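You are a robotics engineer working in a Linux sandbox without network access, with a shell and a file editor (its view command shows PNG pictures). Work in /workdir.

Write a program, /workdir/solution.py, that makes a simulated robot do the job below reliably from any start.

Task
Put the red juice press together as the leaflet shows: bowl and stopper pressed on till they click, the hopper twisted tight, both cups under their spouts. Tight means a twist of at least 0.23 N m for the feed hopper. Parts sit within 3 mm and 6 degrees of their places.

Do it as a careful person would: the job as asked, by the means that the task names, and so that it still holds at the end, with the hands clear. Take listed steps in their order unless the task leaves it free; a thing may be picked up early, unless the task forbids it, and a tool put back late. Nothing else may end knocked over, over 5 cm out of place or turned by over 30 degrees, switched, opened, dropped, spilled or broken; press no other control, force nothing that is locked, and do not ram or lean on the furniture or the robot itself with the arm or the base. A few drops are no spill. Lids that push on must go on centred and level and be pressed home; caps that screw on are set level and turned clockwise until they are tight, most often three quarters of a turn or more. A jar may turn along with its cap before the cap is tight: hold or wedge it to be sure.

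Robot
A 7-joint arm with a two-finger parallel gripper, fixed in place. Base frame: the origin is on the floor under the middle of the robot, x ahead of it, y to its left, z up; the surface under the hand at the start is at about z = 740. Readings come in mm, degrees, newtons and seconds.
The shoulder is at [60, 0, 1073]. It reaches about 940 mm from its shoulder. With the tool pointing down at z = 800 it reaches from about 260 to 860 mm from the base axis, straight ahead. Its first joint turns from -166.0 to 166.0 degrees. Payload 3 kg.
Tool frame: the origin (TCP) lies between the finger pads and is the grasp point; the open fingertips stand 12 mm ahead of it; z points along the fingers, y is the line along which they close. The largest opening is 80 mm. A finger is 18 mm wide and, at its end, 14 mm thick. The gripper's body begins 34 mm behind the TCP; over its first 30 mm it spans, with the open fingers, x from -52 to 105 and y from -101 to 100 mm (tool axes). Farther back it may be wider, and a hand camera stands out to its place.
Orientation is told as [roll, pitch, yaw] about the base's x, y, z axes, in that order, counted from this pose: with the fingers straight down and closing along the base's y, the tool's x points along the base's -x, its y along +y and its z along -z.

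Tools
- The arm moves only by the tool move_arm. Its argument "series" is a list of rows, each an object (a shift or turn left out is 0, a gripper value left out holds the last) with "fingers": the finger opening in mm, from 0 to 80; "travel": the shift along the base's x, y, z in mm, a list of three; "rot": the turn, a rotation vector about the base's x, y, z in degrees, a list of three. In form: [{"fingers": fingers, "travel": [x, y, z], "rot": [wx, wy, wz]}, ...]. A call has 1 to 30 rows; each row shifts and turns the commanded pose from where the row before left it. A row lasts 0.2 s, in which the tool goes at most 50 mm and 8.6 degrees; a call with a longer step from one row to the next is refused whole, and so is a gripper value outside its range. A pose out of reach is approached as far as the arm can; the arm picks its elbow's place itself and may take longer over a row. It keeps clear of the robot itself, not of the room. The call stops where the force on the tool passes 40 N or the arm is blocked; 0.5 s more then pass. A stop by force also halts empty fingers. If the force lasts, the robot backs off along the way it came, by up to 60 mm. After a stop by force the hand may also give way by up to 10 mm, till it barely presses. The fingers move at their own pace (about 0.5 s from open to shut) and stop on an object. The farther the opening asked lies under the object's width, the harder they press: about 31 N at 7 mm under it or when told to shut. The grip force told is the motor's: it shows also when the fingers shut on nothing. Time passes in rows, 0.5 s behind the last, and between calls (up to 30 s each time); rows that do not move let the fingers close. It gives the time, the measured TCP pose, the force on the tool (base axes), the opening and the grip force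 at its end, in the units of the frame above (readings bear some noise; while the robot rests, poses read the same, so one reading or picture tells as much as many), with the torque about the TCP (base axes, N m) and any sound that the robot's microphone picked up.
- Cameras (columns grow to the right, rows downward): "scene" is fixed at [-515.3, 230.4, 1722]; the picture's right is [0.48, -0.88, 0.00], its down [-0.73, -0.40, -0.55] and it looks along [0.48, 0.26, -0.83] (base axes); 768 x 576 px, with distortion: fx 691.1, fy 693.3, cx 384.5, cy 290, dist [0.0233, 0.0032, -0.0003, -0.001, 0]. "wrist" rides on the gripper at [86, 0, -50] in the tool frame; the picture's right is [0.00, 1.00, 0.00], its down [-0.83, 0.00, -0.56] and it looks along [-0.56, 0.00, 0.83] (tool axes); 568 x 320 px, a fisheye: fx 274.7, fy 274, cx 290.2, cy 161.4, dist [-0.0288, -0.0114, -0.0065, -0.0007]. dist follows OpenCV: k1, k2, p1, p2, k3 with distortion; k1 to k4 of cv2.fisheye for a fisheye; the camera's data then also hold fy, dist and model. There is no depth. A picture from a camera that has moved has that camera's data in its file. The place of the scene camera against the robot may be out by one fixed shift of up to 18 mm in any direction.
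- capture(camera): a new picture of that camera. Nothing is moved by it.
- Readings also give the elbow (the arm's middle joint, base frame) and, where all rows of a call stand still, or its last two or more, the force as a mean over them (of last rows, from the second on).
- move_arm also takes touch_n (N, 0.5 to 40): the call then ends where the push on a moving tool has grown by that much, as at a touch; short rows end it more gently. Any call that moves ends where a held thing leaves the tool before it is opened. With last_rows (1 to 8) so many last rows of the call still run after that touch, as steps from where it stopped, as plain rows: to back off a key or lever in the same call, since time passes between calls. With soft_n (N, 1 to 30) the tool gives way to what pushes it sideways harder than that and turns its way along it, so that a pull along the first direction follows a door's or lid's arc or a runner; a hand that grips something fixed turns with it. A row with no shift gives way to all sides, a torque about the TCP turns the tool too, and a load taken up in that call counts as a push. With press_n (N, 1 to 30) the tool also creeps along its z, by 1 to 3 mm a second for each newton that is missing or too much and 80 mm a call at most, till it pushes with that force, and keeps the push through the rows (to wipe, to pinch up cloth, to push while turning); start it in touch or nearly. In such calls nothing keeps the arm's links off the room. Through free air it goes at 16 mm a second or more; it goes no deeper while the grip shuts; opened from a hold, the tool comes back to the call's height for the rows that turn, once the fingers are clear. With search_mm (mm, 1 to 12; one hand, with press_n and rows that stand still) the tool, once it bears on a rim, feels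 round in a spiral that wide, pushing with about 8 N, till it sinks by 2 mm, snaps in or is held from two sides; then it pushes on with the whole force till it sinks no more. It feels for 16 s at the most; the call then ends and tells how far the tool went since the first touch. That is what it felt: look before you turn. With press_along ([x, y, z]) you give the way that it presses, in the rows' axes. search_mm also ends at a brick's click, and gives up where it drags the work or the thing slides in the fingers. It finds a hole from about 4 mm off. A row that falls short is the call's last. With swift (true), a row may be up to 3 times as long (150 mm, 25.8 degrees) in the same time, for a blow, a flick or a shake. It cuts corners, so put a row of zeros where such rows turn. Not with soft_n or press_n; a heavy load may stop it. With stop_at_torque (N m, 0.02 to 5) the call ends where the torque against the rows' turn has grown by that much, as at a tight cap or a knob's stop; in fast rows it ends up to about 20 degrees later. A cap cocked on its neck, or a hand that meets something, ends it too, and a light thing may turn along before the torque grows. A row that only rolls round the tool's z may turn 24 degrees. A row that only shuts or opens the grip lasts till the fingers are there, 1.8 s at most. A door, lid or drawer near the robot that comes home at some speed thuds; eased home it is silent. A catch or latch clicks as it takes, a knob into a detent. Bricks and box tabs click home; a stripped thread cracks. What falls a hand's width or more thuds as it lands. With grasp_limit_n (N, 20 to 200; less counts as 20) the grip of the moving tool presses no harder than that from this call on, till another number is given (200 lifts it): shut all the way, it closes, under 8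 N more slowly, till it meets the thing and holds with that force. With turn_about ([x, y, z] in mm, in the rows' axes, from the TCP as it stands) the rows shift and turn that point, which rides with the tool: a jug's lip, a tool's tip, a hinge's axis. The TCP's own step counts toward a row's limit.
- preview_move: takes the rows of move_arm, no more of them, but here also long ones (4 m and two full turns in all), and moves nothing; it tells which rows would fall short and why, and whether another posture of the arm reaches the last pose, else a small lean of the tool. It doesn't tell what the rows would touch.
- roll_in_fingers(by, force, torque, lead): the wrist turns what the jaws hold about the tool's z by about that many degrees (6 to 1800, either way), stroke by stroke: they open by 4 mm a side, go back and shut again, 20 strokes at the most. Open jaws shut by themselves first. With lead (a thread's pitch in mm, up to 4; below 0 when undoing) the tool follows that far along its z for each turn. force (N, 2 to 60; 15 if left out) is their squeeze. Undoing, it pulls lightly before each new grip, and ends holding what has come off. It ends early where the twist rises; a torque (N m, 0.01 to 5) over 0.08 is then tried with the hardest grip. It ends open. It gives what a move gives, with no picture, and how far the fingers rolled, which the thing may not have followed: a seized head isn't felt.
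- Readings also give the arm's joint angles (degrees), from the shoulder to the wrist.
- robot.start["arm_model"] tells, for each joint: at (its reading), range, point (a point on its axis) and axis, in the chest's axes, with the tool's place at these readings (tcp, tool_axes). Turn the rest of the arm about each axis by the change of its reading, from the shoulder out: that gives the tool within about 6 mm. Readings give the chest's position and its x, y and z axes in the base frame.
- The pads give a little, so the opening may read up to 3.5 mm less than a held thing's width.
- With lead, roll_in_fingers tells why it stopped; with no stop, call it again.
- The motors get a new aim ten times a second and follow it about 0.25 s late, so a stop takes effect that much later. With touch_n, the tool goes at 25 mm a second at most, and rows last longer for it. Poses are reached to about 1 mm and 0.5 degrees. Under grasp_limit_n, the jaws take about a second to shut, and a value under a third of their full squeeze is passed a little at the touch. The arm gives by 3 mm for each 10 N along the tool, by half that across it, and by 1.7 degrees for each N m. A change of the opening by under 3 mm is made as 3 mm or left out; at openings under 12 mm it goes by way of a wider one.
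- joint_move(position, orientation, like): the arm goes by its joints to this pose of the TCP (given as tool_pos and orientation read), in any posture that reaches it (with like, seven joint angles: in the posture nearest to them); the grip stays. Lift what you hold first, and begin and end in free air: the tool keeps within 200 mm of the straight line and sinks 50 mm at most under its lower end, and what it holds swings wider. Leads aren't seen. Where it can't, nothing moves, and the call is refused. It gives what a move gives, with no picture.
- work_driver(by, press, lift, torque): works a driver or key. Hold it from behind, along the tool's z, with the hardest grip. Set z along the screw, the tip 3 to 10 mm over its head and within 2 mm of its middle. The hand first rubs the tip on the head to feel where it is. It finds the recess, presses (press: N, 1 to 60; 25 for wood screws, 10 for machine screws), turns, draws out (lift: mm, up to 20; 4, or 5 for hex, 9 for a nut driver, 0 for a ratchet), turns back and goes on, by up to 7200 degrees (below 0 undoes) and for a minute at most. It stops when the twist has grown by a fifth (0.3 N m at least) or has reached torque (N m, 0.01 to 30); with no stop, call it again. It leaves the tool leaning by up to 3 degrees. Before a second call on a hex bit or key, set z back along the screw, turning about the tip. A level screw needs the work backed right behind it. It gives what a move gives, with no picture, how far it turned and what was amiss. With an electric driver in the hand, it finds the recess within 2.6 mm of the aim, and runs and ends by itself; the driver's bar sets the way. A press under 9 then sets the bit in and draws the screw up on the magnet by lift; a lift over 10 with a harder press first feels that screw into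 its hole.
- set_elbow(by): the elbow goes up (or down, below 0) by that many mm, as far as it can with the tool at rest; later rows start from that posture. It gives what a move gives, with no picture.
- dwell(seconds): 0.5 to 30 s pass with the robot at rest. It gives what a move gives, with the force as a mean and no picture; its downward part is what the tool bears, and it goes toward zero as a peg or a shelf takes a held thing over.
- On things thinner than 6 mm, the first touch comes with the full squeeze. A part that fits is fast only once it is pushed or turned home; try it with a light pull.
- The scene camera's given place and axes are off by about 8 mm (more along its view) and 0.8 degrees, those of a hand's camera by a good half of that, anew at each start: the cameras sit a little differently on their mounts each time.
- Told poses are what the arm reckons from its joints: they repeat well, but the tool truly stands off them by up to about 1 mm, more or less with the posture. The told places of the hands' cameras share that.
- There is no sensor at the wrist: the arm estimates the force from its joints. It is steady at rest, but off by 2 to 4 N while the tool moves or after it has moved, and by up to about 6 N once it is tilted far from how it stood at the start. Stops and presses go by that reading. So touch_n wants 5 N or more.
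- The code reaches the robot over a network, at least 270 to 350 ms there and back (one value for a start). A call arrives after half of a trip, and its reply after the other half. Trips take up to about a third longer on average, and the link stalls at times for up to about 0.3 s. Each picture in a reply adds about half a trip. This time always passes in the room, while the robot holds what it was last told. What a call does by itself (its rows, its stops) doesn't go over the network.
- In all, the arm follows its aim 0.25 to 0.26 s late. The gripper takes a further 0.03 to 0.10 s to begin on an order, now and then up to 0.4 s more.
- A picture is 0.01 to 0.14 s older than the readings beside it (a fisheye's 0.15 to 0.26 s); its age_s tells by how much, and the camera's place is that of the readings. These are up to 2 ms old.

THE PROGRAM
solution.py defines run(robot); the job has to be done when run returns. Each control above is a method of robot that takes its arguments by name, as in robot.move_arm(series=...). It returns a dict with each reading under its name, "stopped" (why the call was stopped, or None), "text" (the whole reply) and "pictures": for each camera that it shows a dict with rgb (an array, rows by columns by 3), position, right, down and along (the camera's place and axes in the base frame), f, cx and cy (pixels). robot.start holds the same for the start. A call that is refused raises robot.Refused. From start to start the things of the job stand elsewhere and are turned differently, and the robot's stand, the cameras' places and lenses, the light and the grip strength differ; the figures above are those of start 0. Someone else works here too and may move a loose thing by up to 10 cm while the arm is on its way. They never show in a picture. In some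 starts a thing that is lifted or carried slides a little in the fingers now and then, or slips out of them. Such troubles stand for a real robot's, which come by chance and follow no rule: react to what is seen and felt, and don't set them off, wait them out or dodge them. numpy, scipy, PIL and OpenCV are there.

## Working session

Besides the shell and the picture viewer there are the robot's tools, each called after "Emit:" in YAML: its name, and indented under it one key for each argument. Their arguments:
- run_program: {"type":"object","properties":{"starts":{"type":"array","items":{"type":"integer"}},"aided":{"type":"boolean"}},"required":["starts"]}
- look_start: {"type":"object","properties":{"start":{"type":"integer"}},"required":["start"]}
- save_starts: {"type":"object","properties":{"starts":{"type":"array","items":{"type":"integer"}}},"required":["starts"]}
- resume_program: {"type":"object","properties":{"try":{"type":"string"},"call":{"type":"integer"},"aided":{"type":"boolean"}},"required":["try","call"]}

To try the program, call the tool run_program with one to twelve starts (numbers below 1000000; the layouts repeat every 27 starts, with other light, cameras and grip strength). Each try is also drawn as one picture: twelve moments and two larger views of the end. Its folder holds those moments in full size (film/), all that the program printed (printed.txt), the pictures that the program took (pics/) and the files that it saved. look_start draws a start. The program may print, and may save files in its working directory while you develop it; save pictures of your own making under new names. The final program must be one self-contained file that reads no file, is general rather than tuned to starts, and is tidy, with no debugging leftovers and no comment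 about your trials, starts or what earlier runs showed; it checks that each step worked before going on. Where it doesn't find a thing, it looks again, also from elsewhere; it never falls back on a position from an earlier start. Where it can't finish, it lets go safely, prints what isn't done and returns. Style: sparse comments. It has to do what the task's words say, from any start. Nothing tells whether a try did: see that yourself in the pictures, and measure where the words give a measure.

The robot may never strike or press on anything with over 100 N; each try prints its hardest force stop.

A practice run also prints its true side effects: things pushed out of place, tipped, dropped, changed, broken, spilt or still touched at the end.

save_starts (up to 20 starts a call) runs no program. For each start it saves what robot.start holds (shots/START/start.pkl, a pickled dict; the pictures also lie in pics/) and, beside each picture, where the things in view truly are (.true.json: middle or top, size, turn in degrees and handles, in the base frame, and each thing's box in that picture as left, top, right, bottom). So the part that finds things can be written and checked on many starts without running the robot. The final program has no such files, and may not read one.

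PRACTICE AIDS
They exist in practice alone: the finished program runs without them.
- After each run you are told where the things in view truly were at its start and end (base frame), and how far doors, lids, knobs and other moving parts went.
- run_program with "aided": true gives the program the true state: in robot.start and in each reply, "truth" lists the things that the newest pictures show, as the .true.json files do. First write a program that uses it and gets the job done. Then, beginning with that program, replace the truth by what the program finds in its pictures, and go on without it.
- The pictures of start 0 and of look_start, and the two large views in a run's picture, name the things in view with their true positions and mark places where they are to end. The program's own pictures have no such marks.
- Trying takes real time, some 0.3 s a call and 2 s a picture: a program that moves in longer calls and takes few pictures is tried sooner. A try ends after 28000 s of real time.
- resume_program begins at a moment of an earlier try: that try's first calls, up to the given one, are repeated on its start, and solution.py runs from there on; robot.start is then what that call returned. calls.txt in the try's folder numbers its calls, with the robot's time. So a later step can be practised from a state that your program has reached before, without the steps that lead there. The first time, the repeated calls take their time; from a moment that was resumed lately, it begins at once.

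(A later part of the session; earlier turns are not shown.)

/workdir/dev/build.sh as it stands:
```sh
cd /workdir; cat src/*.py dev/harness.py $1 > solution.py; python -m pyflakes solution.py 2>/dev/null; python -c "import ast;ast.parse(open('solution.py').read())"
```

Emit:
run_program:
  starts: [344,345,346,347,348,349,350,351,352]
  aided: false

```text
start 344: the program ran to its end; ended at 788 s after 473 calls; force stops 0; side effects: none; picture: runs/095_start344/film.png
truly, at the start (base frame, mm): juicer motor middle [404.0, 505.0, 804.0], turned -40.0 degrees; juice cup middle [25.0, 590.0, 784.0], turned -123.0 degrees; pulp cup middle [362.0, 209.0, 784.0], turned -99.0 degrees; wiper cage middle [-39.0, 697.0, 780.0], turned -26.0 degrees; strainer basket middle [583.0, 79.0, 785.0], turned 19.0 degrees; auger middle [446.0, 281.0, 784.0], turned 100.0 degrees; pusher middle [551.0, 417.0, 788.0], turned 133.0 degrees; juicing bowl middle [212.0, 712.0, 789.0], turned 61.0 degrees; feed hopper middle [712.0, 205.0, 785.0], turned -121.0 degrees; spout stopper middle [156.0, 612.0, 759.0], turned 47.0 degrees; white draining board middle [552.0, 233.0, 744.0], turned -43.0 degrees
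truly, at the end (base frame, mm): juicer motor middle [404.0, 505.0, 804.0], turned -40.0 degrees; juice cup middle [317.0, 506.0, 788.0], turned 48.0 degrees; pulp cup middle [422.0, 420.0, 788.0], turned -173.0 degrees; pusher middle [421.0, 526.0, 968.0], turned -122.0 degrees; juicing bowl middle [414.0, 517.0, 879.0], turned -40.0 degrees; feed hopper middle [422.0, 526.0, 949.0], turned -5.0 degrees; spout stopper middle [343.0, 511.0, 868.0], turned 61.0 degrees
auger: it has moved
The juice press is assembled.

start 345: the program ran to its end; ended at 828 s after 448 calls; force stops 0; side effects: none; picture: runs/095_start345/film.png
truly, at the start (base frame, mm): juicer motor middle [442.0, 556.0, 804.0], turned 136.0 degrees; juice cup middle [48.0, 543.0, 781.0], turned -102.0 degrees; pulp cup middle [454.0, 180.0, 784.0], turned 130.0 degrees; wiper cage middle [146.0, 623.0, 782.0], turned -55.0 degrees; strainer basket middle [606.0, 164.0, 785.0], turned 15.0 degrees; auger middle [447.0, 302.0, 784.0], turned 8.0 degrees; pusher middle [565.0, 370.0, 788.0], turned -40.0 degrees; juicing bowl middle [218.0, 748.0, 789.0], turned -45.0 degrees; feed hopper middle [756.0, 268.0, 785.0], turned 166.0 degrees; spout stopper middle [275.0, 629.0, 759.0], turned 105.0 degrees; white draining board middle [581.0, 281.0, 744.0], turned -42.0 degrees
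truly, at the end (base frame, mm): juicer motor middle [442.0, 556.0, 804.0], turned 136.0 degrees; juice cup middle [529.0, 548.0, 788.0], turned -180.0 degrees; pulp cup middle [432.0, 644.0, 788.0], turned 163.0 degrees; pusher middle [424.0, 537.0, 968.0], turned 98.0 degrees; juicing bowl middle [431.0, 546.0, 879.0], turned 136.0 degrees; feed hopper middle [423.0, 537.0, 949.0], turned -135.0 degrees; spout stopper middle [502.0, 546.0, 868.0], turned -98.0 degrees
The juice press is assembled.

start 346: the program ran to its end; ended at 790 s after 448 calls; force stops 0; side effects: none; picture: runs/095_start346/film.png
truly, at the start (base frame, mm): juicer motor middle [349.0, 521.0, 804.0], turned -130.0 degrees; juice cup middle [38.0, 598.0, 784.0], turned -132.0 degrees; pulp cup middle [422.0, 291.0, 784.0], turned 178.0 degrees; wiper cage middle [52.0, 726.0, 782.0], turned -47.0 degrees; strainer basket middle [587.0, 162.0, 785.0], turned 78.0 degrees; auger middle [482.0, 352.0, 784.0], turned -49.0 degrees; pusher middle [545.0, 406.0, 788.0], turned 52.0 degrees; juicing bowl middle [200.0, 813.0, 789.0], turned -158.0 degrees; feed hopper middle [736.0, 335.0, 783.0], turned 93.0 degrees; spout stopper middle [-33.0, 805.0, 751.0], turned -178.0 degrees; white draining board middle [546.0, 309.0, 744.0], turned -49.0 degrees; teal draining board middle [140.0, 712.0, 744.0], turned -47.0 degrees
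truly, at the end (base frame, mm): juicer motor middle [349.0, 521.0, 804.0], turned -130.0 degrees; juice cup middle [351.0, 608.0, 788.0], turned -96.0 degrees; pulp cup middle [263.0, 504.0, 788.0], turned -5.0 degrees; pusher middle [370.0, 505.0, 968.0], turned 146.0 degrees; juicing bowl middle [361.0, 511.0, 879.0], turned -130.0 degrees; feed hopper middle [370.0, 504.0, 949.0], turned -122.0 degrees; spout stopper middle [356.0, 583.0, 868.0], turned -63.0 degrees
The juice press is assembled.

start 347: the program ran to its end; ended at 1066 s after 640 calls; force stops 1, the hardest at 40 N; side effects: none; picture: runs/095_start347/film.png
truly, at the start (base frame, mm): juicer motor middle [468.0, 485.0, 804.0], turned 54.0 degrees; juice cup middle [167.0, 439.0, 781.0], turned -178.0 degrees; pulp cup middle [522.0, 179.0, 784.0], turned -26.0 degrees; wiper cage middle [138.0, 749.0, 782.0], turned 90.0 degrees; strainer basket middle [657.0, 129.0, 785.0], turned 48.0 degrees; auger middle [491.0, 275.0, 784.0], turned 46.0 degrees; pusher middle [587.0, 240.0, 788.0], turned 25.0 degrees; juicing bowl middle [327.0, 677.0, 789.0], turned -142.0 degrees; feed hopper middle [807.0, 232.0, 783.0], turned -65.0 degrees; spout stopper middle [301.0, 554.0, 759.0], turned -40.0 degrees; white draining board middle [623.0, 235.0, 744.0], turned -43.0 degrees
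truly, at the end (base frame, mm): juicer motor middle [468.0, 485.0, 804.0], turned 54.0 degrees; juice cup middle [472.0, 397.0, 788.0], turned 15.0 degrees; pusher middle [447.0, 501.0, 968.0], turned 100.0 degrees; juicing bowl middle [456.0, 494.0, 879.0], turned 54.0 degrees; feed hopper middle [447.0, 501.0, 949.0], turned 23.0 degrees; spout stopper middle [467.0, 424.0, 868.0], turned 76.0 degrees
The juice press is assembled.

start 348: the program ran to its end; ended at 907 s after 508 calls; force stops 0; side effects: none; picture: runs/095_start348/film.png
truly, at the start (base frame, mm): juicer motor middle [394.0, 565.0, 804.0], turned -46.0 degrees; juice cup middle [143.0, 571.0, 784.0], turned 35.0 degrees; pulp cup middle [564.0, 215.0, 784.0], turned -105.0 degrees; wiper cage middle [67.0, 745.0, 782.0], turned 100.0 degrees; strainer basket middle [636.0, 294.0, 785.0], turned 48.0 degrees; auger middle [539.0, 363.0, 784.0], turned 63.0 degrees; pusher middle [583.0, 490.0, 788.0], turned -2.0 degrees; juicing bowl middle [231.0, 854.0, 789.0], turned -66.0 degrees; feed hopper middle [736.0, 404.0, 785.0], turned -121.0 degrees; spout stopper middle [297.0, 704.0, 751.0], turned 30.0 degrees; white draining board middle [599.0, 324.0, 744.0], turned -37.0 degrees
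truly, at the end (base frame, mm): juicer motor middle [394.0, 565.0, 804.0], turned -46.0 degrees; juice cup middle [308.0, 576.0, 788.0], turned -174.0 degrees; pulp cup middle [403.0, 478.0, 788.0], turned 35.0 degrees; pusher middle [414.0, 585.0, 968.0], turned 144.0 degrees; juicing bowl middle [405.0, 576.0, 879.0], turned -45.0 degrees; feed hopper middle [413.0, 584.0, 949.0], turned 31.0 degrees; spout stopper middle [334.0, 577.0, 868.0], turned 130.0 degrees
The juice press is assembled.

start 349: the program ran to its end; ended at 777 s after 456 calls; force stops 0; side effects: none; picture: runs/095_start349/film.png
truly, at the start (base frame, mm): juicer motor middle [472.0, 501.0, 804.0], turned 145.0 degrees; juice cup middle [36.0, 599.0, 784.0], turned -85.0 degrees; pulp cup middle [426.0, 232.0, 782.0], turned 140.0 degrees; wiper cage middle [197.0, 814.0, 782.0], turned -30.0 degrees; strainer basket middle [652.0, 183.0, 785.0], turned 61.0 degrees; auger middle [714.0, 63.0, 780.0], turned -165.0 degrees; pusher middle [644.0, 362.0, 788.0], turned -72.0 degrees; juicing bowl middle [320.0, 698.0, 789.0], turned 151.0 degrees; feed hopper middle [814.0, 268.0, 784.0], turned -160.0 degrees; spout stopper middle [209.0, 554.0, 759.0], turned 48.0 degrees; teal draining board middle [198.0, 664.0, 744.0], turned -44.0 degrees
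truly, at the end (base frame, mm): juicer motor middle [472.0, 501.0, 804.0], turned 145.0 degrees; juice cup middle [559.0, 508.0, 788.0], turned -59.0 degrees; pulp cup middle [448.0, 586.0, 788.0], turned -130.0 degrees; pusher middle [458.0, 479.0, 968.0], turned 31.0 degrees; juicing bowl middle [464.0, 488.0, 879.0], turned 145.0 degrees; feed hopper middle [457.0, 479.0, 949.0], turned -56.0 degrees; spout stopper middle [534.0, 500.0, 868.0], turned -20.0 degrees
The juice press is assembled.

start 350: the program ran to its end; ended at 1215 s after 703 calls; force stops 1, the hardest at 40 N; side effects: none; picture: runs/095_start350/film.png
truly, at the start (base frame, mm): juicer motor middle [382.0, 462.0, 804.0], turned 37.0 degrees; juice cup middle [104.0, 568.0, 784.0], turned -151.0 degrees; pulp cup middle [434.0, 219.0, 784.0], turned 62.0 degrees; wiper cage middle [13.0, 709.0, 782.0], turned 6.0 degrees; strainer basket middle [635.0, 202.0, 785.0], turned -137.0 degrees; auger middle [524.0, 281.0, 784.0], turned 37.0 degrees; pusher middle [610.0, 386.0, 788.0], turned 128.0 degrees; juicing bowl middle [300.0, 709.0, 789.0], turned 34.0 degrees; feed hopper middle [742.0, 320.0, 785.0], turned 90.0 degrees; spout stopper middle [93.0, 795.0, 759.0], turned 105.0 degrees; white draining board middle [580.0, 264.0, 744.0], turned -45.0 degrees
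truly, at the end (base frame, mm): juicer motor middle [382.0, 462.0, 804.0], turned 37.0 degrees; juice cup middle [361.0, 377.0, 788.0], turned -74.0 degrees; pusher middle [366.0, 484.0, 968.0], turned 89.0 degrees; juicing bowl middle [373.0, 474.0, 879.0], turned 37.0 degrees; feed hopper middle [366.0, 483.0, 949.0], turned -56.0 degrees; spout stopper middle [362.0, 403.0, 868.0], turned 101.0 degrees
juice cup: it slipped out of the fingers
strainer: it has moved
auger: it slipped out of the fingers
The juice press is assembled.

start 351: the program ran to its end; ended at 1083 s after 556 calls; force stops 0; side effects: none; picture: runs/095_start351/film.png
truly, at the start (base frame, mm): juicer motor middle [65.0, 488.0, 804.0], turned 0.0 degrees; juice cup middle [-143.0, 318.0, 784.0], turned -90.0 degrees; pulp cup middle [472.0, 318.0, 784.0], turned 161.0 degrees; wiper cage middle [-259.0, 378.0, 782.0], turned 67.0 degrees; strainer basket middle [460.0, 453.0, 785.0], turned -175.0 degrees; auger middle [308.0, 397.0, 784.0], turned 94.0 degrees; pusher middle [273.0, 516.0, 788.0], turned -91.0 degrees; juicing bowl middle [-344.0, 583.0, 789.0], turned 87.0 degrees; feed hopper middle [457.0, 620.0, 785.0], turned -53.0 degrees; spout stopper middle [-109.0, 535.0, 759.0], turned 116.0 degrees; teal draining board middle [-252.0, 472.0, 744.0], turned -4.0 degrees; juicer leaflet middle [-114.0, 779.0, 873.0], turned -4.0 degrees
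truly, at the end (base frame, mm): juicer motor middle [65.0, 488.0, 804.0], turned 0.0 degrees; juice cup middle [4.0, 370.0, 778.0], turned -49.0 degrees; pulp cup middle [133.0, 435.0, 788.0], turned 26.0 degrees; pusher middle [65.0, 515.0, 968.0], turned 119.0 degrees; juicing bowl middle [65.0, 503.0, 879.0], turned 0.0 degrees; feed hopper middle [64.0, 515.0, 949.0], turned -170.0 degrees; spout stopper middle [14.0, 453.0, 868.0], turned -139.0 degrees
juice cup: it slipped out of the fingers
pulp cup: it slipped out of the fingers
The juice press is assembled.

start 352: the program ran to its end; ended at 803 s after 445 calls; force stops 0; side effects: none; picture: runs/095_start352/film.png
truly, at the start (base frame, mm): juicer motor middle [453.0, 462.0, 804.0], turned 135.0 degrees; juice cup middle [84.0, 489.0, 784.0], turned 140.0 degrees; pulp cup middle [442.0, 181.0, 784.0], turned -48.0 degrees; wiper cage middle [47.0, 610.0, 782.0], turned 60.0 degrees; strainer basket middle [566.0, 90.0, 785.0], turned -142.0 degrees; auger middle [533.0, 269.0, 784.0], turned 160.0 degrees; pusher middle [614.0, 352.0, 788.0], turned 162.0 degrees; juicing bowl middle [204.0, 729.0, 789.0], turned 61.0 degrees; feed hopper middle [759.0, 192.0, 784.0], turned 99.0 degrees; spout stopper middle [363.0, 592.0, 751.0], turned -51.0 degrees; teal draining board middle [149.0, 633.0, 744.0], turned -42.0 degrees
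truly, at the end (base frame, mm): juicer motor middle [453.0, 462.0, 804.0], turned 135.0 degrees; juice cup middle [540.0, 454.0, 788.0], turned 108.0 degrees; pulp cup middle [443.0, 549.0, 788.0], turned -5.0 degrees; pusher middle [434.0, 442.0, 968.0], turned -170.0 degrees; juicing bowl middle [443.0, 451.0, 879.0], turned 136.0 degrees; feed hopper middle [434.0, 443.0, 949.0], turned -112.0 degrees; spout stopper middle [514.0, 452.0, 868.0], turned 145.0 degrees
The juice press is assembled.
```

View /workdir/runs/095_start351/film.png

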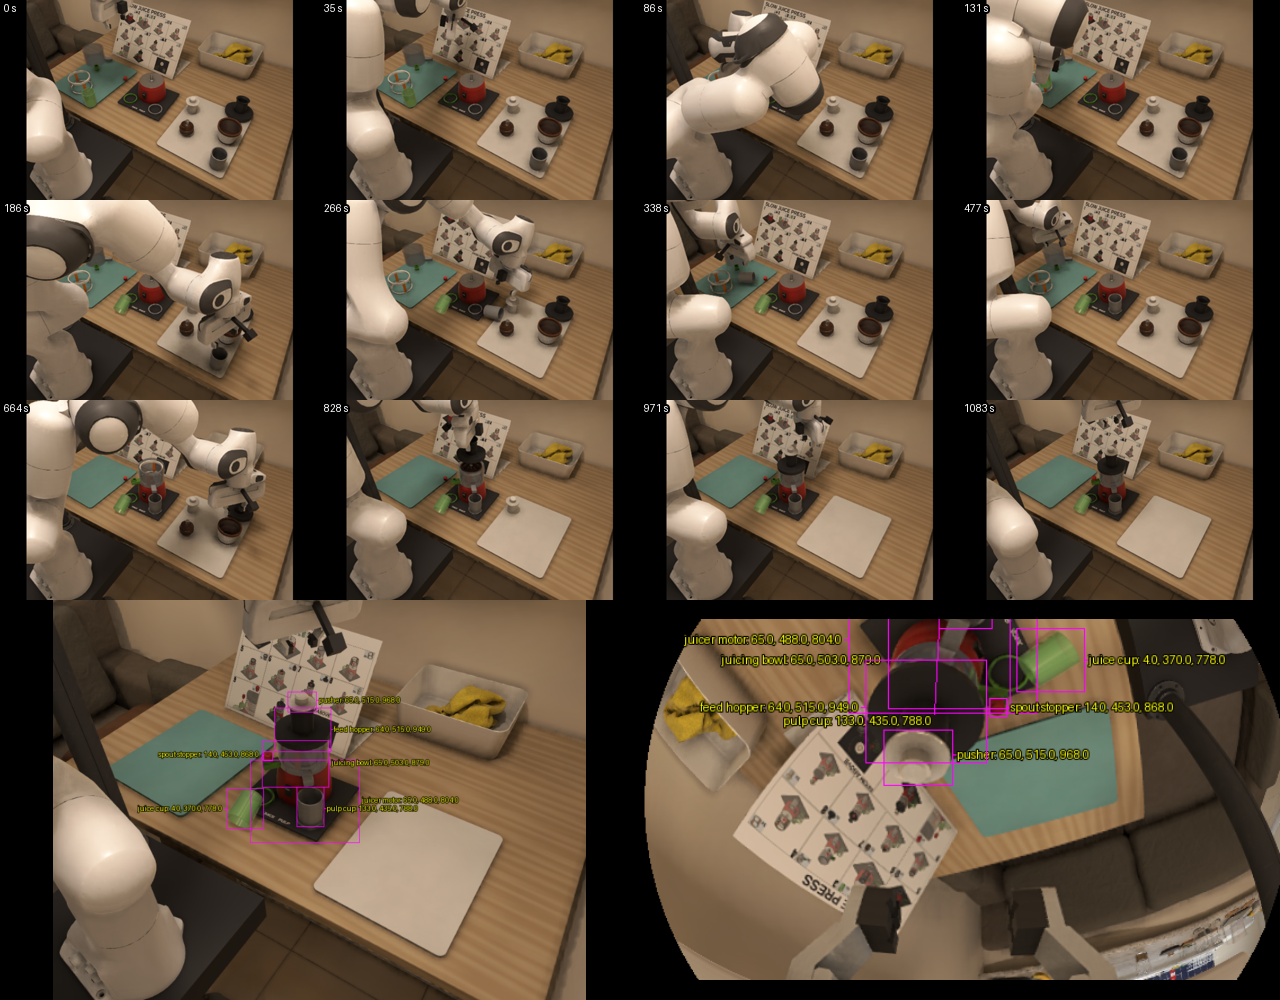

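```bash
cd /workdir && ls runs/095_start351 runs/095_start351/film; ls runs/095_start351/pics | wc -l; ls runs/095_start351/pics | grep png | tr '\n' ' '; head -c 1500 runs/095_start351/calls.txt
```

```text
runs/095_start351:
calls.txt
film
film.png
pics
printed.txt
solution.py

runs/095_start351/film:
00_0s.png
01_35s.png
02_86s.png
03_131s.png
04_186s.png
05_266s.png
06_338s.png
07_477s.png
08_664s.png
09_828s.png
10_971s.png
11_1083s.png
254
000_scene.png 000_wrist.png 001_scene.png 004_wrist.png 008_wrist.png 011_wrist.png 015_wrist.png 018_wrist.png 022_wrist.png 026_wrist.png 029_wrist.png 033_wrist.png 038_wrist.png 041_wrist.png 045_wrist.png 049_wrist.png 052_wrist.png 057_wrist.png 062_wrist.png 066_wrist.png 076_wrist.png 082_wrist.png 099_wrist.png 102_wrist.png 106_wrist.png 109_wrist.png 112_wrist.png 116_wrist.png 122_wrist.png 128_wrist.png 138_wrist.png 142_wrist.png 146_wrist.png 149_wrist.png 153_wrist.png 156_wrist.png 159_wrist.png 163_wrist.png 166_wrist.png 170_wrist.png 175_wrist.png 181_wrist.png 188_wrist.png 198_wrist.png 201_wrist.png 204_wrist.png 210_wrist.png 215_wrist.png 223_wrist.png 232_wrist.png 236_wrist.png 239_wrist.png 244_wrist.png 250_wrist.png 256_wrist.png 265_wrist.png 268_wrist.png 271_wrist.png 275_wrist.png 278_wrist.png 281_wrist.png 285_wrist.png 291_wrist.png 296_wrist.png 310_wrist.png 313_wrist.png 316_wrist.png 320_wrist.png 323_wrist.png 327_wrist.png 334_wrist.png 339_wrist.png 347_wrist.png 355_wrist.png 358_wrist.png 361_wrist.png 365_wrist.png 368_wrist.png 371_wrist.png 375_wrist.png 380_wrist.png 387_wrist.png 395_wrist.png 398_wrist.png 401_wrist.png 404_wrist.png 407_wrist.png 411_wrist.png 415_wrist.png 420_wrist.png 426_wrist.png 433_wrist.png 437_wrist.png 440_wrist.png 444_wrist.png 447_wrist.png 451_wrist.png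 456_wrist.png 461_wrist.png 468_wrist.png 476_wrist.png 479_wrist.png 482_wrist.png 486_wrist.png 489_wrist.png 513_wrist.png 516_wrist.png 519_wrist.png 524_wrist.png 529_wrist.png 535_wrist.png 542_wrist.png 545_wrist.png 548_wrist.png 552_wrist.png 555_wrist.png 558_wrist.png 561_wrist.png 564_wrist.png 567_wrist.png 571_wrist.png 577_wrist.png 583_wrist.png 590_wrist.png 602_wrist.png 605_wrist.png 608_wrist.png 1 0.2 s capture
2 0.9 s preview_move
3 3.4 s move_arm
4 3.8 s capture
5 4.4 s preview_move
6 6.9 s move_arm
7 7.4 s capture
8 8.0 s preview_move
9 9.7 s move_arm
10 10.0 s capture
11 11.8 s preview_move
12 15.7 s move_arm
13 16.1 s capture
14 16.8 s preview_move
15 18.7 s move_arm
16 19.0 s capture
17 19.7 s preview_move
18 21.4 s move_arm
19 21.8 s capture
20 22.4 s preview_move
21 29.1 s move_arm
22 29.6 s capture
23 30.2 s preview_move
24 32.6 s move_arm
25 33.0 s capture
26 33.6 s preview_move
27 35.3 s move_arm
28 35.7 s capture
29 39.6 s preview_move
30 42.0 s move_arm
31 43.5 s set_elbow
32 43.8 s capture
33 44.5 s preview_move
34 47.0 s move_arm
35 47.4 s capture
36 48.1 s preview_move
37 50.0 s move_arm
38 50.4 s capture
39 51.1 s preview_move
40 54.4 s move_arm
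41 54.8 s capture
42 55.5 s preview_move
43 58.8 s move_arm
44 59.3 s capture
45 72.7 s preview_move
46 78.0 s move_arm
47 78.3 s capture
48 79.0 s preview_move
49 85.8 s move_arm
50 88.0 s move_arm
51 88.3 s capture
52 89.0 s preview_move
53 93.1 s move_arm
54 93.5 s capture
55 97.8 s move_arm
56 98.8 s move_arm
57 99.3 s preview_move
58 106.2 s move_arm
59 113.2 s move_arm
60 116.4 s move_arm
61 116.7 s capture
62 118.5 s move_arm
63 122.6 s move_arm
64 124.4 s move_arm
65 125.5 s move_arm
66 125.9 s capture
67 128.4 s move_arm
68 128.9 s preview_move
69 131.4 s move_arm
70 138.3 s move_arm
71 140.6 s move_arm
72 143.2 s move_arm
73 144.8 s move_arm
74 146.0 s move_arm
75 148.9 s dwell
76 150.2 s preview_mo
```

```bash
cd /workdir && cat src/4_vision.py src/3_models.py; sed -n 70,100p runs/095_start351/calls.txt; cat dev/again.py; cat dev/harness.py
```

```text
# ---------------------------------------------------------------- vision

class View:
    """A wrist picture. The mount holds the camera's true offset, as a shift and a turn in its own axes."""

    def __init__(self, picture, mount, tool, opening):
        self.lens, self.mount, self.opening = picture, mount, opening
        told = pose(picture['position'], np.array([picture['right'], picture['down'], picture['along']]).T)
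        told = 0.6 * told + 0.4 * tool @ CAMERA
        u, _, v = np.linalg.svd(told[:3, :3].T)
        self.told_axes, self.told_place = u @ v, told[:3, 3]
        self.tool = pose(self.told_place, self.told_axes.T) @ inverse(CAMERA)
        smooth = cv2.GaussianBlur(picture['rgb'].astype(np.float32), (0, 0), 0.7)
        self.gx, self.gy = (cv2.Scharr(np.log(smooth + 25), -1, *order) / 32 for order in ((1, 0), (0, 1)))
        red, green, blue = cv2.split(np.log(smooth + 12))
        light = (red + green + blue) / 3
        self.colour = cv2.merge([red - green - 0.13, blue - green + 0.16, light - np.percentile(light[40:240, 60:500], 85)])
        self.mask_fingers()

    def mask_fingers(self):
        height, width = self.colour.shape[:2]
        self.free, self.maps = np.zeros((height, width), np.uint8), {}
        cv2.circle(self.free, (width // 2, height // 2), int(0.48 * width), 1, -1)
        self.free[[0, 1, -2, -1]] = 0
        for side, box in product((-1, 1), FINGER):
            self.mask(carry(self.tool, finger_skin(box, self.opening, side, 50)))

    def mask(self, points):
        hull = cv2.convexHull(np.int32(np.round(self.project(points))))
        cv2.fillConvexPoly(self.free, hull, 0)
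        cv2.polylines(self.free, [hull], True, 0, 3)
        self.maps = {}

    @property
    def place(self):
        return self.told_place + self.mount[:3] @ self.told_axes

    @property
    def axes(self):
        return cv2.Rodrigues(np.radians(self.mount[3:]))[0].T @ self.told_axes

    def pixel(self, q):
        lens, k = self.lens, self.lens['dist']
        r = np.hypot(q[..., 0], q[..., 1]) + 1e-9
        t = np.minimum(np.arctan2(r, q[..., 2]), 1.4)
        scale = t * np.polyval([k[3], k[2], k[1], k[0], 1], t * t) / r
        return q[..., :2] * scale[..., None] * [lens['f'], lens['fy']] + [lens['cx'], lens['cy']]

    def project(self, points):
        return self.pixel((points - self.place) @ self.axes.T)

    def slopes(self, points):
        """Camera coordinates, pixels, and how the pixels change with the camera coordinates."""
        q = (points - self.place) @ self.axes.T
        uv = self.pixel(q)
        return q, uv, np.stack([self.pixel(q + 0.1 * e) - uv for e in np.eye(3)], -1) * 10

    @staticmethod
    def sample(image, uv):
        uv = uv.astype(np.float32).reshape(-1, uv.shape[-2], 2)
        return cv2.remap(image, uv[..., 0], uv[..., 1], cv2.INTER_LINEAR)

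    def edge_maps(self, slack):
        """Edge strength over its surroundings, in per cent, for eight directions and spread by slack pixels."""
        if slack not in self.maps:
            layers = []
            for angle in np.arange(8) * np.pi / 8:
                across, along = (np.sqrt(((self.gx * np.cos(a) + self.gy * np.sin(a)) ** 2).mean(2)) for a in (angle, angle + np.pi / 2))
                strength = np.float32(np.maximum(across - along, 0) ** 2)
                strength = cv2.dilate(strength / (strength + 0.018 ** 2), np.ones((2 * slack - 1,) * 2))
                layers.append(cv2.GaussianBlur(strength, (0, 0), 0.6 * slack) - 0.7 * cv2.blur(strength, (27, 27)))
            self.maps[slack] = np.int8(np.rint(100 * np.float32(layers) * self.free))
        return self.maps[slack]


def likeness(seen, colours):
    tolerance = [0.06, 0.06, 0.4] + 0.3 * np.hypot(colours[:, :1], colours[:, 1:2])
    miss = (seen - np.float32(colours)) / np.float32(tolerance)
    return np.exp(-0.5 * np.einsum('...i,...i->...', miss, miss))


def scan(shape, T, shifts, views, slack, most=5):
    """How well the shape matches, in edges and colour, at the pose T moved by each of the shifts."""
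    sums, middle = np.zeros((4, len(shifts))), carry(T, shape.middle)
    for view in nearest_views(views, middle, most):
        points, tangents, spots, colours = shape.template(carry(inverse(T), view.place), 1 + (slack > 2))
        q, uv, D = view.slopes(carry(T, np.vstack([points, spots, shape.middle])))
        slide = np.float32(shifts @ view.axes.T)
        moved = np.float32(uv - uv[-1])[:-1] + (slide @ np.float32(D - D[-1])[:-1].reshape(-1, 3).T).reshape(len(shifts), -1, 2)
        moved = np.int32(moved + np.float32(view.pixel(q[-1] + slide) + 0.5)[:, None])
        height, width = view.free.shape
        cell = np.clip(moved[..., 1], 0, height - 1) * width + np.clip(moved[..., 0], 0, width - 1)
        n, free, weight = len(points), view.free.take(cell), 300 / np.linalg.norm(q[-1])
        along = np.einsum('nij,nj->ni', D[:n], tangents @ T[:3, :3].T @ view.axes.T)
        layer = np.int32(np.rint(heading(along) / 22.5 + 4)) % 8
        sums[0] += weight / 100 * view.edge_maps(slack).take(cell[:, :n] + layer * height * width).mean(1)
        sums[1] += weight * free[:, :n].mean(1)
        if len(spots):
            sums[2] += weight * (likeness(view.colour.reshape(-1, 3).take(cell[:, n:], 0), colours) * free[:, n:]).mean(1)
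            sums[3] += weight * free[:, n:].mean(1)
    return np.maximum(sums[0], 0) / (sums[1] + 0.3) * (0.1 + sums[2] / (sums[3] + 0.3))


def nearest_views(views, point, most):
    costs = []
    for view in views:
        q = view.axes @ (point - view.place)
        off = np.abs(view.pixel(q) - [view.lens['cx'], view.lens['cy']]) / [290, 185]
        costs.append(np.linalg.norm(q) * (1 + off.max() ** 4) if off.max() < 1 else np.inf)
    return [views[i] for i in np.argsort(costs)[:most] if np.isfinite(costs[i])]


def best_match(shape, poses, shifts, views, slack):
    scores = np.array([scan(shape, T, shifts, views, slack) for T in poses])
    which, where = np.unravel_index(scores.argmax(), scores.shape)
    return scores[which, where], shifted(poses[which], shifts[where])


def match(shape, T, views):
    return scan(shape, T, np.zeros((1, 3)), views, 2)[0]


def grid(reach, step):
    ticks = np.arange(-int(reach / step), int(reach / step) + 1) * step
    return np.stack(np.meshgrid(ticks, ticks, [0.0]), -1).reshape(-1, 3)


def edge_profiles(view, shape, T, about, frame, reach):
    """Edge candidates across each outline point, and how the point moves with the pose and the mount."""
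    points, tangents = shape.outline(carry(inverse(T), view.place))
    points = carry(T, points)
    q, uv, D = view.slopes(points)
    normal = unit(np.einsum('nij,nj->ni', D, tangents @ T[:3, :3].T @ view.axes.T)[:, ::-1] * [1, -1])
    seen = view.sample(view.free, uv)[0] > 0
    if seen.sum() < 8:
        return None
    points, q, uv, D, normal = (a[seen] for a in (points, q, uv, D, normal))
    g = np.einsum('ni,nij->nj', normal, D)
    G = g @ view.axes
    J = np.c_[G @ frame, np.radians(np.cross(points - about, G)) @ frame, -g, np.radians(np.cross(g, q))]
    offsets = np.arange(-reach - 0.5, reach + 0.6, 0.5)
    line = uv[:, None] + normal[:, None] * offsets[:, None]
    gx, gy, nx, ny = view.sample(view.gx, line), view.sample(view.gy, line), normal[:, :1, None], normal[:, 1:, None]
    across, along = np.sqrt(((gx * nx + gy * ny) ** 2).mean(-1)), np.sqrt(((gx * ny - gy * nx) ** 2).mean(-1))
    a, b, c = across[:, :-2], across[:, 1:-1], across[:, 2:]
    strength = np.where((b >= a) & (b > c), np.maximum(b - along[:, 1:-1], 0), 0) ** 2
    where = offsets[1:-1] + np.clip(0.25 * (a - c) / (a - 2 * b + c - 1e-9), -0.25, 0.25)
    strength = strength / (strength + 0.018 ** 2)
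    best = np.argsort(-strength, axis=1)[:, :reach + 1]
    return J, np.take_along_axis(where, best, 1), np.take_along_axis(strength, best, 1)


def fit(shape, T, views, spread, reaches=(8, 3), about=None, frame=np.eye(3)):
    """Moves the shape onto the edges in the views; returns its pose and the share of its outline that is matched.

    The spread says how far it may shift and turn in the frame's axes; six more numbers free the camera mount.
    """
    spread, random, total, quality = np.array(spread, float) + 1e-4, np.random.default_rng(1), np.zeros(len(spread)), 0.0
    about = carry(T, shape.middle) if about is None else about
    for reach in reaches:
        found = [p for p in (edge_profiles(view, shape, T, about, frame, reach) for view in views) if p]
        if not found:
            return T, 0.0
        J, where, strength = (np.vstack(part) for part in zip(*found))
        J, x = J[:, :len(spread)], np.zeros(len(spread))
        if reach > 3:
            some, offsets = slice(None, None, len(J) // 500 + 1), np.arange(-reach - 1, reach + 1.1, 0.5)
            sigma = np.minimum(spread, 0.6 * reach / (np.sqrt((J ** 2).mean(0)) + 1e-6))
            samples = random.normal(size=(1200, len(x))) * sigma
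            for width in np.geomspace(reach / 4 + 0.5, 0.8, 6):
                table = (strength[some, None] * np.exp(-0.5 * ((where[some, None] - offsets[:, None]) / width) ** 2)).max(2)
                cell = np.clip(np.rint((samples @ J[some].T - offsets[0]) * 2), 0, len(offsets) - 1).astype(int)
                score = table[np.arange(len(table)), cell].mean(1) - 0.002 * (((total + samples) / spread) ** 2).sum(1)
                elite = samples[np.argsort(-score)[:30]]
                x = elite[0]
                samples = elite[random.integers(12, size=1200)] + random.normal(size=(1200, 30)) @ (elite - elite.mean(0)) / 8
                samples[0] = x
        for width in (1.2, 1.2, 1, 1, 1, 0.9, 0.9, 0.8, 0.8, 0.8):
            weights = strength * np.exp(-0.5 * ((where - (J @ x)[:, None]) / width) ** 2)
            best = np.arange(len(J)), weights.argmax(1)
            w, prior = weights[best], 4 / spread ** 2
            x = np.linalg.solve(J.T @ (J * w[:, None]) + np.diag(prior), J.T @ (w * where[best]) - prior * total)
        spin, quality = turn(frame @ x[3:6]), w.mean()
        T = pose(about + frame @ x[:3] + spin @ (T[:3, 3] - about), spin @ T[:3, :3])
        about, total = about + frame @ x[:3], total + x
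        if len(x) > 6:
            views[0].mount += x[6:]
    return T, quality


def fit_turn(shape, T, views):
    """Fits just the turn round the shape's own axis, as little of its outline shows that."""
    return fit(shape, T, views, [0, 0, 0, 0, 0, 8], (16, 4), frame=T[:3, :3])


def colour_cast(motor, views):
    """How far the camera tints the motor's grey top."""
    top = carry(motor, bands((30, 98), (45, 98)))
    seen = np.vstack([view.sample(view.colour, view.project(top))[0] for view in nearest_views(views, top[0], 8)])
    return np.clip(np.median(seen, 0) - [0.01, -0.015, 0], -0.15, 0.15) * [1, 1, 0]


def red_spots(picture, height):
    """Where the larger red patches of a scene picture lie at that height, the largest first."""
    rgb = cv2.GaussianBlur(picture['rgb'].astype(np.float32), (0, 0), 1.5) + 8
    red = np.uint8((rgb[..., 0] > 2.3 * rgb[..., 1]) & (rgb[..., 0] > 45))
    _, _, stats, middles = cv2.connectedComponentsWithStats(red)
    K = np.array([[picture['f'], 0, picture['cx']], [0, picture['fy'], picture['cy']], [0, 0, 1]])
    spots = []
    for i in 1 + np.argsort(-stats[1:, cv2.CC_STAT_AREA]):
        if stats[i, cv2.CC_STAT_AREA] > 100:
            x, y = cv2.undistortPoints(middles[i].reshape(1, 1, 2), K, np.array(picture['dist'])).ravel()
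            ray = np.array([x, y, 1]) @ [picture['right'], picture['down'], picture['along']]
            spots.append(picture['position'] + ray * (height - picture['position'][2]) / ray[2])
    return spots

# Colours are log red/green, log blue/green and log brightness.
RED, GREEN, LIME = (0.9, -0.1, -0.82), (-0.42, -0.62, -0.65), (-0.36, -0.3, -0.33)
BROWN, DARK_BROWN, SMOKE = (0.24, -0.16, -1.0), (0.18, -0.12, -1.25), (-0.08, 0.01, -0.4)
WHITE, PALE, SHADED, GREY, BLACK = (-0.01, 0, -0.05), (0, -0.02, -0.3), (0.01, -0.04, -0.62), (-0.01, 0.01, -0.92), (-0.02, 0.03, -1.3)
GREEN_RING, GREY_RING, SOCKET = (-68, -82), (68, -82), polar(80, -130)[:2]
CUP = lathe((0, 0), (25.7, 0), (28.9, 72), (25.5, 72), (22.7, 3.2), (0, 3.2))
BOWL_WALL = lathe((11.5, 0), (56, 0), (56, 81.7), (52.3, 81.7), (52.3, 4.2), (11.5, 4.2))

MOTOR = Shape([lathe((0, 8), (67, 8), (63, 70), (55.5, 98), (0, 98)),
               lathe((0, 98), (11, 98), (11, 100), (5.5, 100), (5.5, 128), (0, 128)),
               ring(27, 31.8, 14, 19, GREEN_RING), ring(27, 31.8, 14, 19, GREY_RING)],
              [((0, -27, 5), (111.6, 99.6, 3), (0, 0, 0))],
              [(RED, bands((65, 40), (59.5, 84))), (GREEN, bands((29.4, 19), at=GREEN_RING)),
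               (GREY, bands((29.4, 19), at=GREY_RING))])
LEAFLET = Shape(boxes=[((0, -14, 133), (210, 1, 151), (-28, 0, 0))], step=8,
                paint=[(WHITE, np.array([(x, 0.53 * z - 87, z) for x in (-204, 204) for z in range(15, 260, 20)], float))])
JUICE_CUP = Shape([CUP], paint=[(LIME, bands((26.5, 18), (27.7, 52)))], clear=True)
PULP_CUP = Shape([CUP], paint=[(GREY, bands((26.5, 18), (27.7, 52), (24.7, 52), (12, 0)))])
PLAIN_BOWL = Shape([BOWL_WALL], paint=[(SMOKE, bands((55.5, 45), (55.5, 70)))], clear=True)
BOWL = Shape([BOWL_WALL, ring(6.5, 9.2, 16, 25, SOCKET)],
             [spoke(74.5, -130, 9.2, (19, 10.2, 6.5)), spoke(74.3, -50, 10, (18.5, 10.5, 6.2))],
             [(SMOKE, bands((55.5, 45))),
              (GREEN, np.vstack([bands((7.5, 25), at=SOCKET), [polar(r, -130, z) for r in (62, 67, 89) for z in (3, 16)]]))],
             clear=True)
CAGE = Shape([ring(46.5, 51.1, 57.7, 68), ring(46.5, 51.1, 0, 6.4)], paint=[(WHITE, bands((48.6, 68), (48.6, 6), (48.6, 0), (51, 63)))])
STRAINER = Shape([lathe((13, 0), (32.5, 0), (43.5, 64.5), (45.2, 64.5), (45.2, 74), (38.5, 74), (38.5, 64), (30.5, 7.5), (13, 7.5))],
                 paint=[(BROWN, bands((42, 74), (45.2, 69), (22, 7), (22, 0))), (PALE, bands((35.8, 20), (39.9, 45)))])
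AUGER_PAINT = [(DARK_BROWN, bands((27.5, 22), (23.5, 38), (16, 50.5), (14, 0))), (SHADED, bands((6.6, 64), (2, 71.5)))]
PLAIN_AUGER = Shape([lathe((0, 0), (23, 0), (28.5, 10), (29, 28), (21.5, 47), (12, 55), (6.6, 56), (6.6, 71), (0, 72))], paint=AUGER_PAINT)
AUGER = Shape([lathe((0, 0), (23.5, 0), (25, 8), (25, 28), (21.7, 38), (17, 48), (11.5, 54), (6.6, 56), (6.6, 70.5), (0, 72))],
              paint=AUGER_PAINT, rib=helix((28.6, 28.7, 30, 26.8, 23), 7.2, 48.2, 2.5))
HOPPER = Shape([lathe((60, 0), (60, 14), (24.5, 13.6), (25, 67.5), (28.5, 74), (24.5, 74), (20.5, 66), (20.5, 9), (56, 9), (56, 0))],
               paint=[(BLACK, bands((50, 14), (35, 14), (24.2, 40), (20, 50), (40, 9)))])
PUSHER = Shape([lathe((0, 0), (18, 0), (19.5, 2.5), (19.5, 58.2), (29.5, 58.2), (29.5, 61), (13.6, 61), (14, 76.8), (11, 80), (0, 80))],
               paint=[(PALE, bands((22, 61), (7, 80))), (SHADED, bands((19.5, 15), (19.5, 40)))])
STOPPER = Shape([lathe((0, 0), (4.8, 0), (6.1, 7.6), (8.7, 7.6), (9.4, 19.8), (7.2, 22), (0, 22))],
                paint=[(RED, bands((3, 22), (9.1, 14), (5.4, 3.5), (2, 0)))], step=1.0)
70 138.3 s move_arm
71 140.6 s move_arm
72 143.2 s move_arm
73 144.8 s move_arm
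74 146.0 s move_arm
75 148.9 s dwell
76 150.2 s preview_move
77 153.3 s move_arm
78 155.3 s set_elbow
79 155.8 s capture
80 156.4 s preview_move
81 159.9 s move_arm
82 160.4 s capture
83 161.1 s preview_move
84 167.1 s move_arm
85 167.5 s capture
86 168.8 s preview_move
87 172.7 s move_arm
88 173.1 s capture
89 173.8 s preview_move
90 175.6 s move_arm
91 176.0 s capture
92 176.7 s preview_move
93 181.6 s move_arm
94 182.1 s capture
95 185.7 s move_arm
96 186.1 s preview_move
97 192.0 s move_arm
98 194.0 s move_arm
99 194.4 s capture
100 195.8 s move_arm
# usage: again.py START  -> dev build that can be resumed on that start with a fresh survey
import pickle, subprocess, sys, numpy as np
st=pickle.load(open(f'/workdir/shots/{sys.argv[1]}/start.pkl','rb'))
def plain(a): return {k:plain(v) for k,v in a.items()} if isinstance(a,dict) else np.asarray(a).tolist()
keep={k:plain(st[k]) for k in ('arm_model','chest axes','chest position')}
src=subprocess.check_output('cd /workdir; cat src/*.py dev/harness.py',shell=True,text=True)
src+='\n_st='+repr(keep)+'\n_K=Kinematics\ndef Kinematics(start): return _K(_st)\n'
if len(sys.argv)>2: src+=open(sys.argv[2]).read()
open('/workdir/solution.py','w').write(src)


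# ================= development harness (not part of the final program)
import pickle as _pk, time as _tm
_TN={'juice cup':'juice cup','pulp cup':'pulp cup','bowl':'juicing bowl','wiper cage':'wiper cage','strainer':'strainer basket','auger':'auger','hopper':'feed hopper','pusher':'pusher','stopper':'spout stopper','motor':'juicer motor'}
_S={'truth':{},'log':[],'job':None,'t0':_tm.process_time(),'n':0,'events':[]}
_F=open('debug.txt','w'); _T=open('trace.txt','w'); _print=print
def print(*a): _print(*a); _print(*a,file=_F,flush=True)
def _dbg(*a): _print(*a,file=_F,flush=True)
def _fmt(a,part):
    if isinstance(a,Part): return a.name
    if isinstance(a,np.ndarray) and a.shape==(4,4):
        s=f'<{a[:3,3].round(1)} {turn_of(a[:3,:3]).round(1) if a[2,2]>0 else np.r_[yaw_and_swing(a[:3,:3])[0],yaw_and_swing(a[:3,:3])[1][:2]].round(1)}'
        t=_S['truth'].get(_TN[part.name]) if part is not None and part.name in _TN else None
        if t and a[2,3]>500:
            off={'motor':[0,-27,64],'bowl':[0,-11,41]}.get(part.name,part.shape.middle)
            s+=f" err{(carry(a,np.array(off,float))-t['centre']).round(1)} tilt {between(a[:3,2],UP):.0f}/{t['tilt']}"+(f" yaw {wrap(heading(a[:3,0])-t['yaw']):.1f}" if part.name in('motor','bowl') else '')
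        return s+'>'
    if isinstance(a,np.ndarray): return str(a.round(2))
    if isinstance(a,(float,np.floating)): return f'{a:.2f}'
    return str(a)
def debug(*args):
    job=_S['job']; part=next((a for a in args if isinstance(a,Part)),job.bench.motor if args[0] in('motor','calibrated','check motor') else None)
    _S['events'].append((len(_S['log']),[a.name if isinstance(a,Part) else a.copy() if isinstance(a,np.ndarray) else a for a in args],None if job.in_hand is None else job.in_hand.copy(),[(t.pose,t.home,t.seated) for t in (job.bench.motor,job.bench.leaflet,*job.bench.parts)],job.bench.area))
    _dbg(f"  [{_S['n']} p{len(_S['log'])} {job.arm.reply['time']:.0f}s c{_tm.process_time()-_S['t0']:.0f}]",*[_fmt(a,part) for a in args])
def _watch(r):
    job=_S['job']
    if job is None or not job.held or 'tool_pos' not in r or not r.get('truth'): _S['rel']=None if job is None or not job.held else _S.get('rel'); return
    t=next((t for t in r['truth'] if t['name']==_TN[job.held.name]),None)
    if t is None: return
    R=Rotation.from_euler('xyz',r['orientation'],degrees=True).as_matrix()@FINGERS_DOWN; rel=(np.array(t['centre'])-r['tool_pos'])@R
    if _S.get('rel') is not None and apart(rel,_S['rel'])>2.5: _dbg('    SLIDE',job.held.name,_S['n'],(rel-_S['rel']).round(1),'tilt',t['tilt'],'z',t['centre'][2]); _S['rel']=rel
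    if _S.get('rel') is None: _S['rel']=rel
class _Spy:
    def __init__(s,robot): s._r=robot; s.start=robot.start; s.Refused=robot.Refused
    def __getattr__(s,name):
        f=getattr(s._r,name)
        def call(**kw):
            _S['n']+=1; r=f(**kw)
            if isinstance(r,dict):
                for t in r.get('truth',[]) or []: _S['truth'][t['name']]=t
                _watch(r)
                if 'tool_pos' in r:
                    tr={t['name']:t for t in r.get('truth',[]) or []}
                    _print(_S['n'],name,{k:v for k,v in kw.items() if k!='series'},np.round(np.sum([w.get('travel',[0,0,0]) for w in kw['series']],0),1) if 'series' in kw else '',f"t{r['time']:.1f}",r['tool_pos'],r['orientation'],'F',r['ft_force'],r['torque'],'o',r['opening'],'J',np.round(r['joint angles']).astype(int).tolist(),*[f"{k[-6:]} {tr[k]['centre']} {tr[k]['yaw']}/{tr[k]['tilt']}" for k in ('juice cup','juicing bowl','feed hopper','spout stopper') if k in tr],r.get('heard') or '',file=_T,flush=True)
                if name=='capture':
                    a=_S['job'].arm; c=r['pictures'][kw['camera']]
                    _S['log'].append((kw['camera'],dict(c,rgb=cv2.imencode('.png',c['rgb'])[1]),r.get('truth',[]),a.tool,a.reply['opening']))
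                if 'joint angles' in r and _S['job'] is not None:
                    j=np.array(r['joint angles']); K=_S['job'].arm.kinematics; room=_S['job'].bench.arm_room(j[None],_S['job'].held)[0]
                    if room<5 or j[5]<3: _dbg('    POSTURE',j,'room',round(float(room)),_S['n'])
                if r.get('heard'): _dbg('    HEARD',r['heard'],_S['n'])
                if r.get('stopped') and 'as much as' not in r['stopped']: _dbg('    STOP',r['stopped'][:90],_S['n'])
                if name=="set_elbow": _dbg("    ELBOW",r["joint angles"],_S["n"])
                if name=="joint_move": _dbg('    joint_move',r['joint angles'])
                if name=='preview_move' and 'would fall short' in r: _dbg('    short:',str(r['would fall short'])[:150])
            return r
        return call
_run,_init=run,Job.__init__
def _init2(self,robot): _init(self,robot); _S['job']=self
Job.__init__=_init2
def run(robot):
    np.set_printoptions(suppress=True,linewidth=200)
    try: _run(_Spy(robot))
    finally: _pk.dump((_S['log'],_S['events'],_S['job'].mount,{k:v for k,v in robot.start.items() if k!='pictures'}),open('log2.pkl','wb'))
```

```bash
cd /workdir && cat src/2_shapes.py; ls runs/095_start351/pics | head -8; cat runs/095_start351/pics/099_wrist.json
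```

```text
# ---------------------------------------------------------------- shapes

class Shape:
    """A body of lathes (outline in r and z, axis place) and boxes (middle, half size, turn), with a rib's crest."""

    def __init__(self, lathes=(), boxes=(), paint=(), rib=None, clear=False, step=2.5):
        self.lathes = [(np.array(outline, float), np.array([*at, 0.0])) for outline, at in lathes]
        self.boxes = [(np.array(middle, float), np.array(half, float), turn(by)) for middle, half, by in boxes]
        self.clear, self.step, self.fields, self.cones, self.known = clear, step, [], [], {}
        edges, skin = [], []
        for outline, at in self.lathes:
            inside = np.zeros((760, 400), np.uint8)
            cv2.fillPoly(inside, [np.int32((np.where(outline[:, :1] > 0, outline, outline - [5, 0]) + [0, 30]) * 32)], 1, shift=3)
            self.fields.append((cv2.distanceTransform(1 - inside, cv2.DIST_L2, 5) - cv2.distanceTransform(inside, cv2.DIST_L2, 5)) / 4)
            for before, here, after in zip(np.roll(outline, 1, 0), outline, np.roll(outline, -1, 0)):
                if here[0] > 0 and between(here - before, after - here) > 28:
                    points = circle(*here, step)
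                    edges.append(np.c_[at + points, unit(np.cross(UP, points))])
                if after[1] > here[1] + 1 and min(here[0], after[0]) > 0:
                    self.cones.append((*here, *after, at))
                skin += [at + circle(r, z, 7) for r, z in np.linspace(here, after, 2 + int(np.hypot(*(after - here)) / 9))[1:]]
        for middle, half, R in self.boxes:
            for axis in range(3):
                for signs in ((1, 1), (1, -1), (-1, 1), (-1, -1)):
                    along = np.arange(1.5 - half[axis], half[axis] - 1, step)
                    points = np.roll(np.c_[along, np.tile(signs * np.roll(half, -axis)[1:], (len(along), 1))], axis, 1)
                    edges.append(np.c_[middle + points @ R.T, np.tile(R[:, axis], (len(along), 1))])
            skin.append(middle + box_skin(-half, half, max(8, step)) @ R.T)
        if rib is not None:
            edges.append(np.c_[rib, unit(np.gradient(rib, axis=0))])
            skin.append(rib[::3])
        self.is_round = not self.boxes and rib is None
        self.edges, self.skin = np.vstack(edges), np.vstack(skin)
        self.spots = np.vstack([np.c_[points, np.tile(colour, (len(points), 1))] for colour, points in paint])
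        self.middle = np.array([0, 0, (self.skin[:, 2].min() + self.skin[:, 2].max()) / 2])
        self.size = np.linalg.norm(self.skin - self.middle, axis=1).max()
        foot = np.hypot(*self.skin[self.skin[:, 2] < self.skin[:, 2].min() + 0.1, :2].T).max()
        self.least_tilt = 0.65 * np.degrees(np.arcsin((BOARD - TABLE) / (2 * foot)))
        self.safe_tilt = 0.48 * np.degrees(np.arctan2(foot, self.middle[2]))

    def distance(self, points, opaque=False):
        """Signed distance to the surface."""
        nearest = np.full(points.shape[:-1], 1e3)
        for (_, at), field in list(zip(self.lathes, self.fields))[int(opaque and self.clear):]:
            r, z = np.hypot(points[..., 0] - at[0], points[..., 1] - at[1]) * 4, (points[..., 2] + 30) * 4
            column, row = np.minimum(r, 399), np.clip(z, 0, 759)
            value = field[(row + 0.5).astype(int), (column + 0.5).astype(int)] + np.hypot(r - column, z - row) / 5
            nearest = np.minimum(nearest, value)
        for middle, half, R in self.boxes:
            out = np.abs((points - middle) @ R) - half
            nearest = np.minimum(nearest, np.linalg.norm(np.maximum(out, 0), axis=-1) + np.minimum(out.max(-1), 0))
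        return nearest

    def hides(self, points, eye):
        steps = np.r_[0.8:12:1.2, 12:min(2 * self.size, 140):2.5]
        return (self.distance(points[:, None] + unit(eye - points)[:, None] * steps[:, None], True) < -0.45).any(1)

    def outline(self, eye, every=1):
        """Points and tangents of the edges and silhouettes that are seen from eye."""
        edges = [self.edges]
        for r0, z0, r1, z1, at in self.cones:
            e = eye - at
            cosine = (r0 + (r1 - r0) * (e[2] - z0) / (z1 - z0)) / (np.hypot(e[0], e[1]) + 1e-9)
            if abs(cosine) < 1:
                count = int(np.hypot(r1 - r0, z1 - z0) / self.step) + 1
                for angle in heading(e) + np.degrees(np.arccos(cosine)) * np.array([-1, 1]):
                    low, high = polar(r0, angle, z0), polar(r1, angle, z1)
                    points = at + low + (np.arange(count)[:, None] + 0.5) / count * (high - low)
                    edges.append(np.c_[points, np.tile(unit(high - low), (count, 1))])
        edges = np.vstack(edges)[::every]
        edges = edges[~self.hides(edges[:, :3], eye)]
        return edges[:, :3], edges[:, 3:]

    def template(self, eye, thinning):
        """A thinned outline and the coloured spots in sight, kept for like viewpoints."""
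        side = heading(eye) if self.is_round else 0.0
        key = (round(between(eye - self.middle, UP) / 6), round(np.log(np.linalg.norm(eye - self.middle)) * 4),
               0 if self.is_round else round(heading(eye) / 10))
            seen_from = eye @ rz(side)
            spots = self.spots[~self.hides(self.spots[:, :3], seen_from)]
            self.known[key] = *self.outline(seen_from, max(2, len(self.edges) // 200)), spots[:, :3], spots[:, 3:]
        points, tangents, spots, colours = (a[::thinning] for a in self.known[key])
        R = rz(side).T
        return points @ R, tangents @ R, spots @ R, colours

    def resting(self, tilt, towards, yaw=0.0):
        """The pose with its middle over the origin and its lowest point at zero height."""
        R = turn(polar(tilt, towards + 90)) @ rz(yaw)
        return pose(-(R @ self.middle) * [1, 1, 0] - UP * (self.skin @ R[2]).min(), R)


def circle(radius, z, step):
    angles = np.linspace(0, 2 * np.pi, int(max(12, 2 * np.pi * radius / step)), endpoint=False)
    return np.c_[radius * np.cos(angles), radius * np.sin(angles), z + 0 * angles]


def box_skin(low, high, step):
    ticks = [np.linspace(a, b, 2 + int((b - a) / step)) for a, b in zip(low, high)]
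    points = np.stack(np.meshgrid(*ticks), -1).reshape(-1, 3)
    return points[((points == low) | (points == high)).any(1)]


def lathe(*outline, at=(0, 0)):
    return outline, at


def ring(inner, outer, low, high, at=(0, 0)):
    return lathe((outer, low), (outer, high), (inner, high), (inner, low), at=at)


def bands(*rings, at=(0, 0)):
    return np.vstack([circle(r, z, max(r / 2, 1)) for r, z in rings]) + [*at, 0]


def helix(radii, low, high, turns):
    share = np.linspace(0, 1, 170)
    return polar(np.interp(share, np.linspace(0, 1, len(radii)), radii), 360 * turns * share, low + (high - low) * share).T


def spoke(radius, angle, z, half):
    return polar(radius, angle, z), half, (0, 0, angle)


def finger_skin(box, opening, side, step):
    return (box_skin(*box, step) + [0, opening / 2, 0]) * [1, side, 1]


@lru_cache
def hand_skin(opening, step=5):
    fingers = [finger_skin(box, opening, side, step) for box in FINGER for side in (-1, 1)]
    return np.float32(np.vstack(fingers + [box_skin(*box, 3 * step) for box in PALM]))
000_scene.json
000_scene.png
000_wrist.json
000_wrist.png
001_scene.json
001_scene.png
004_wrist.json
004_wrist.png
{"position": [19.1, 651.5, 962.0], "right": [0.998, 0.063, 0.0003], "down": [0.0417, -0.6646, 0.7461], "along": [0.0473, -0.7446, -0.6659], "f": 274.7, "cx": 290.2, "cy": 161.4, "fy": 274.0, "dist": [-0.0288, -0.0114, -0.0065, -0.0007], "model": "fisheye", "age_s": 0.197}
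```

```bash
cd /workdir && python3 - <<'E'
from PIL import Image
ims=[Image.open(f'runs/095_start351/pics/{n}_wrist.png') for n in ('082','099','102','106')]
W=Image.new('RGB',(1136,640))
for i,m in enumerate(ims): W.paste(m,((i%2)*568,(i//2)*320))
W.save('/tmp/a.png')
E
sh dev/build.sh
```

```text
(no output)
```

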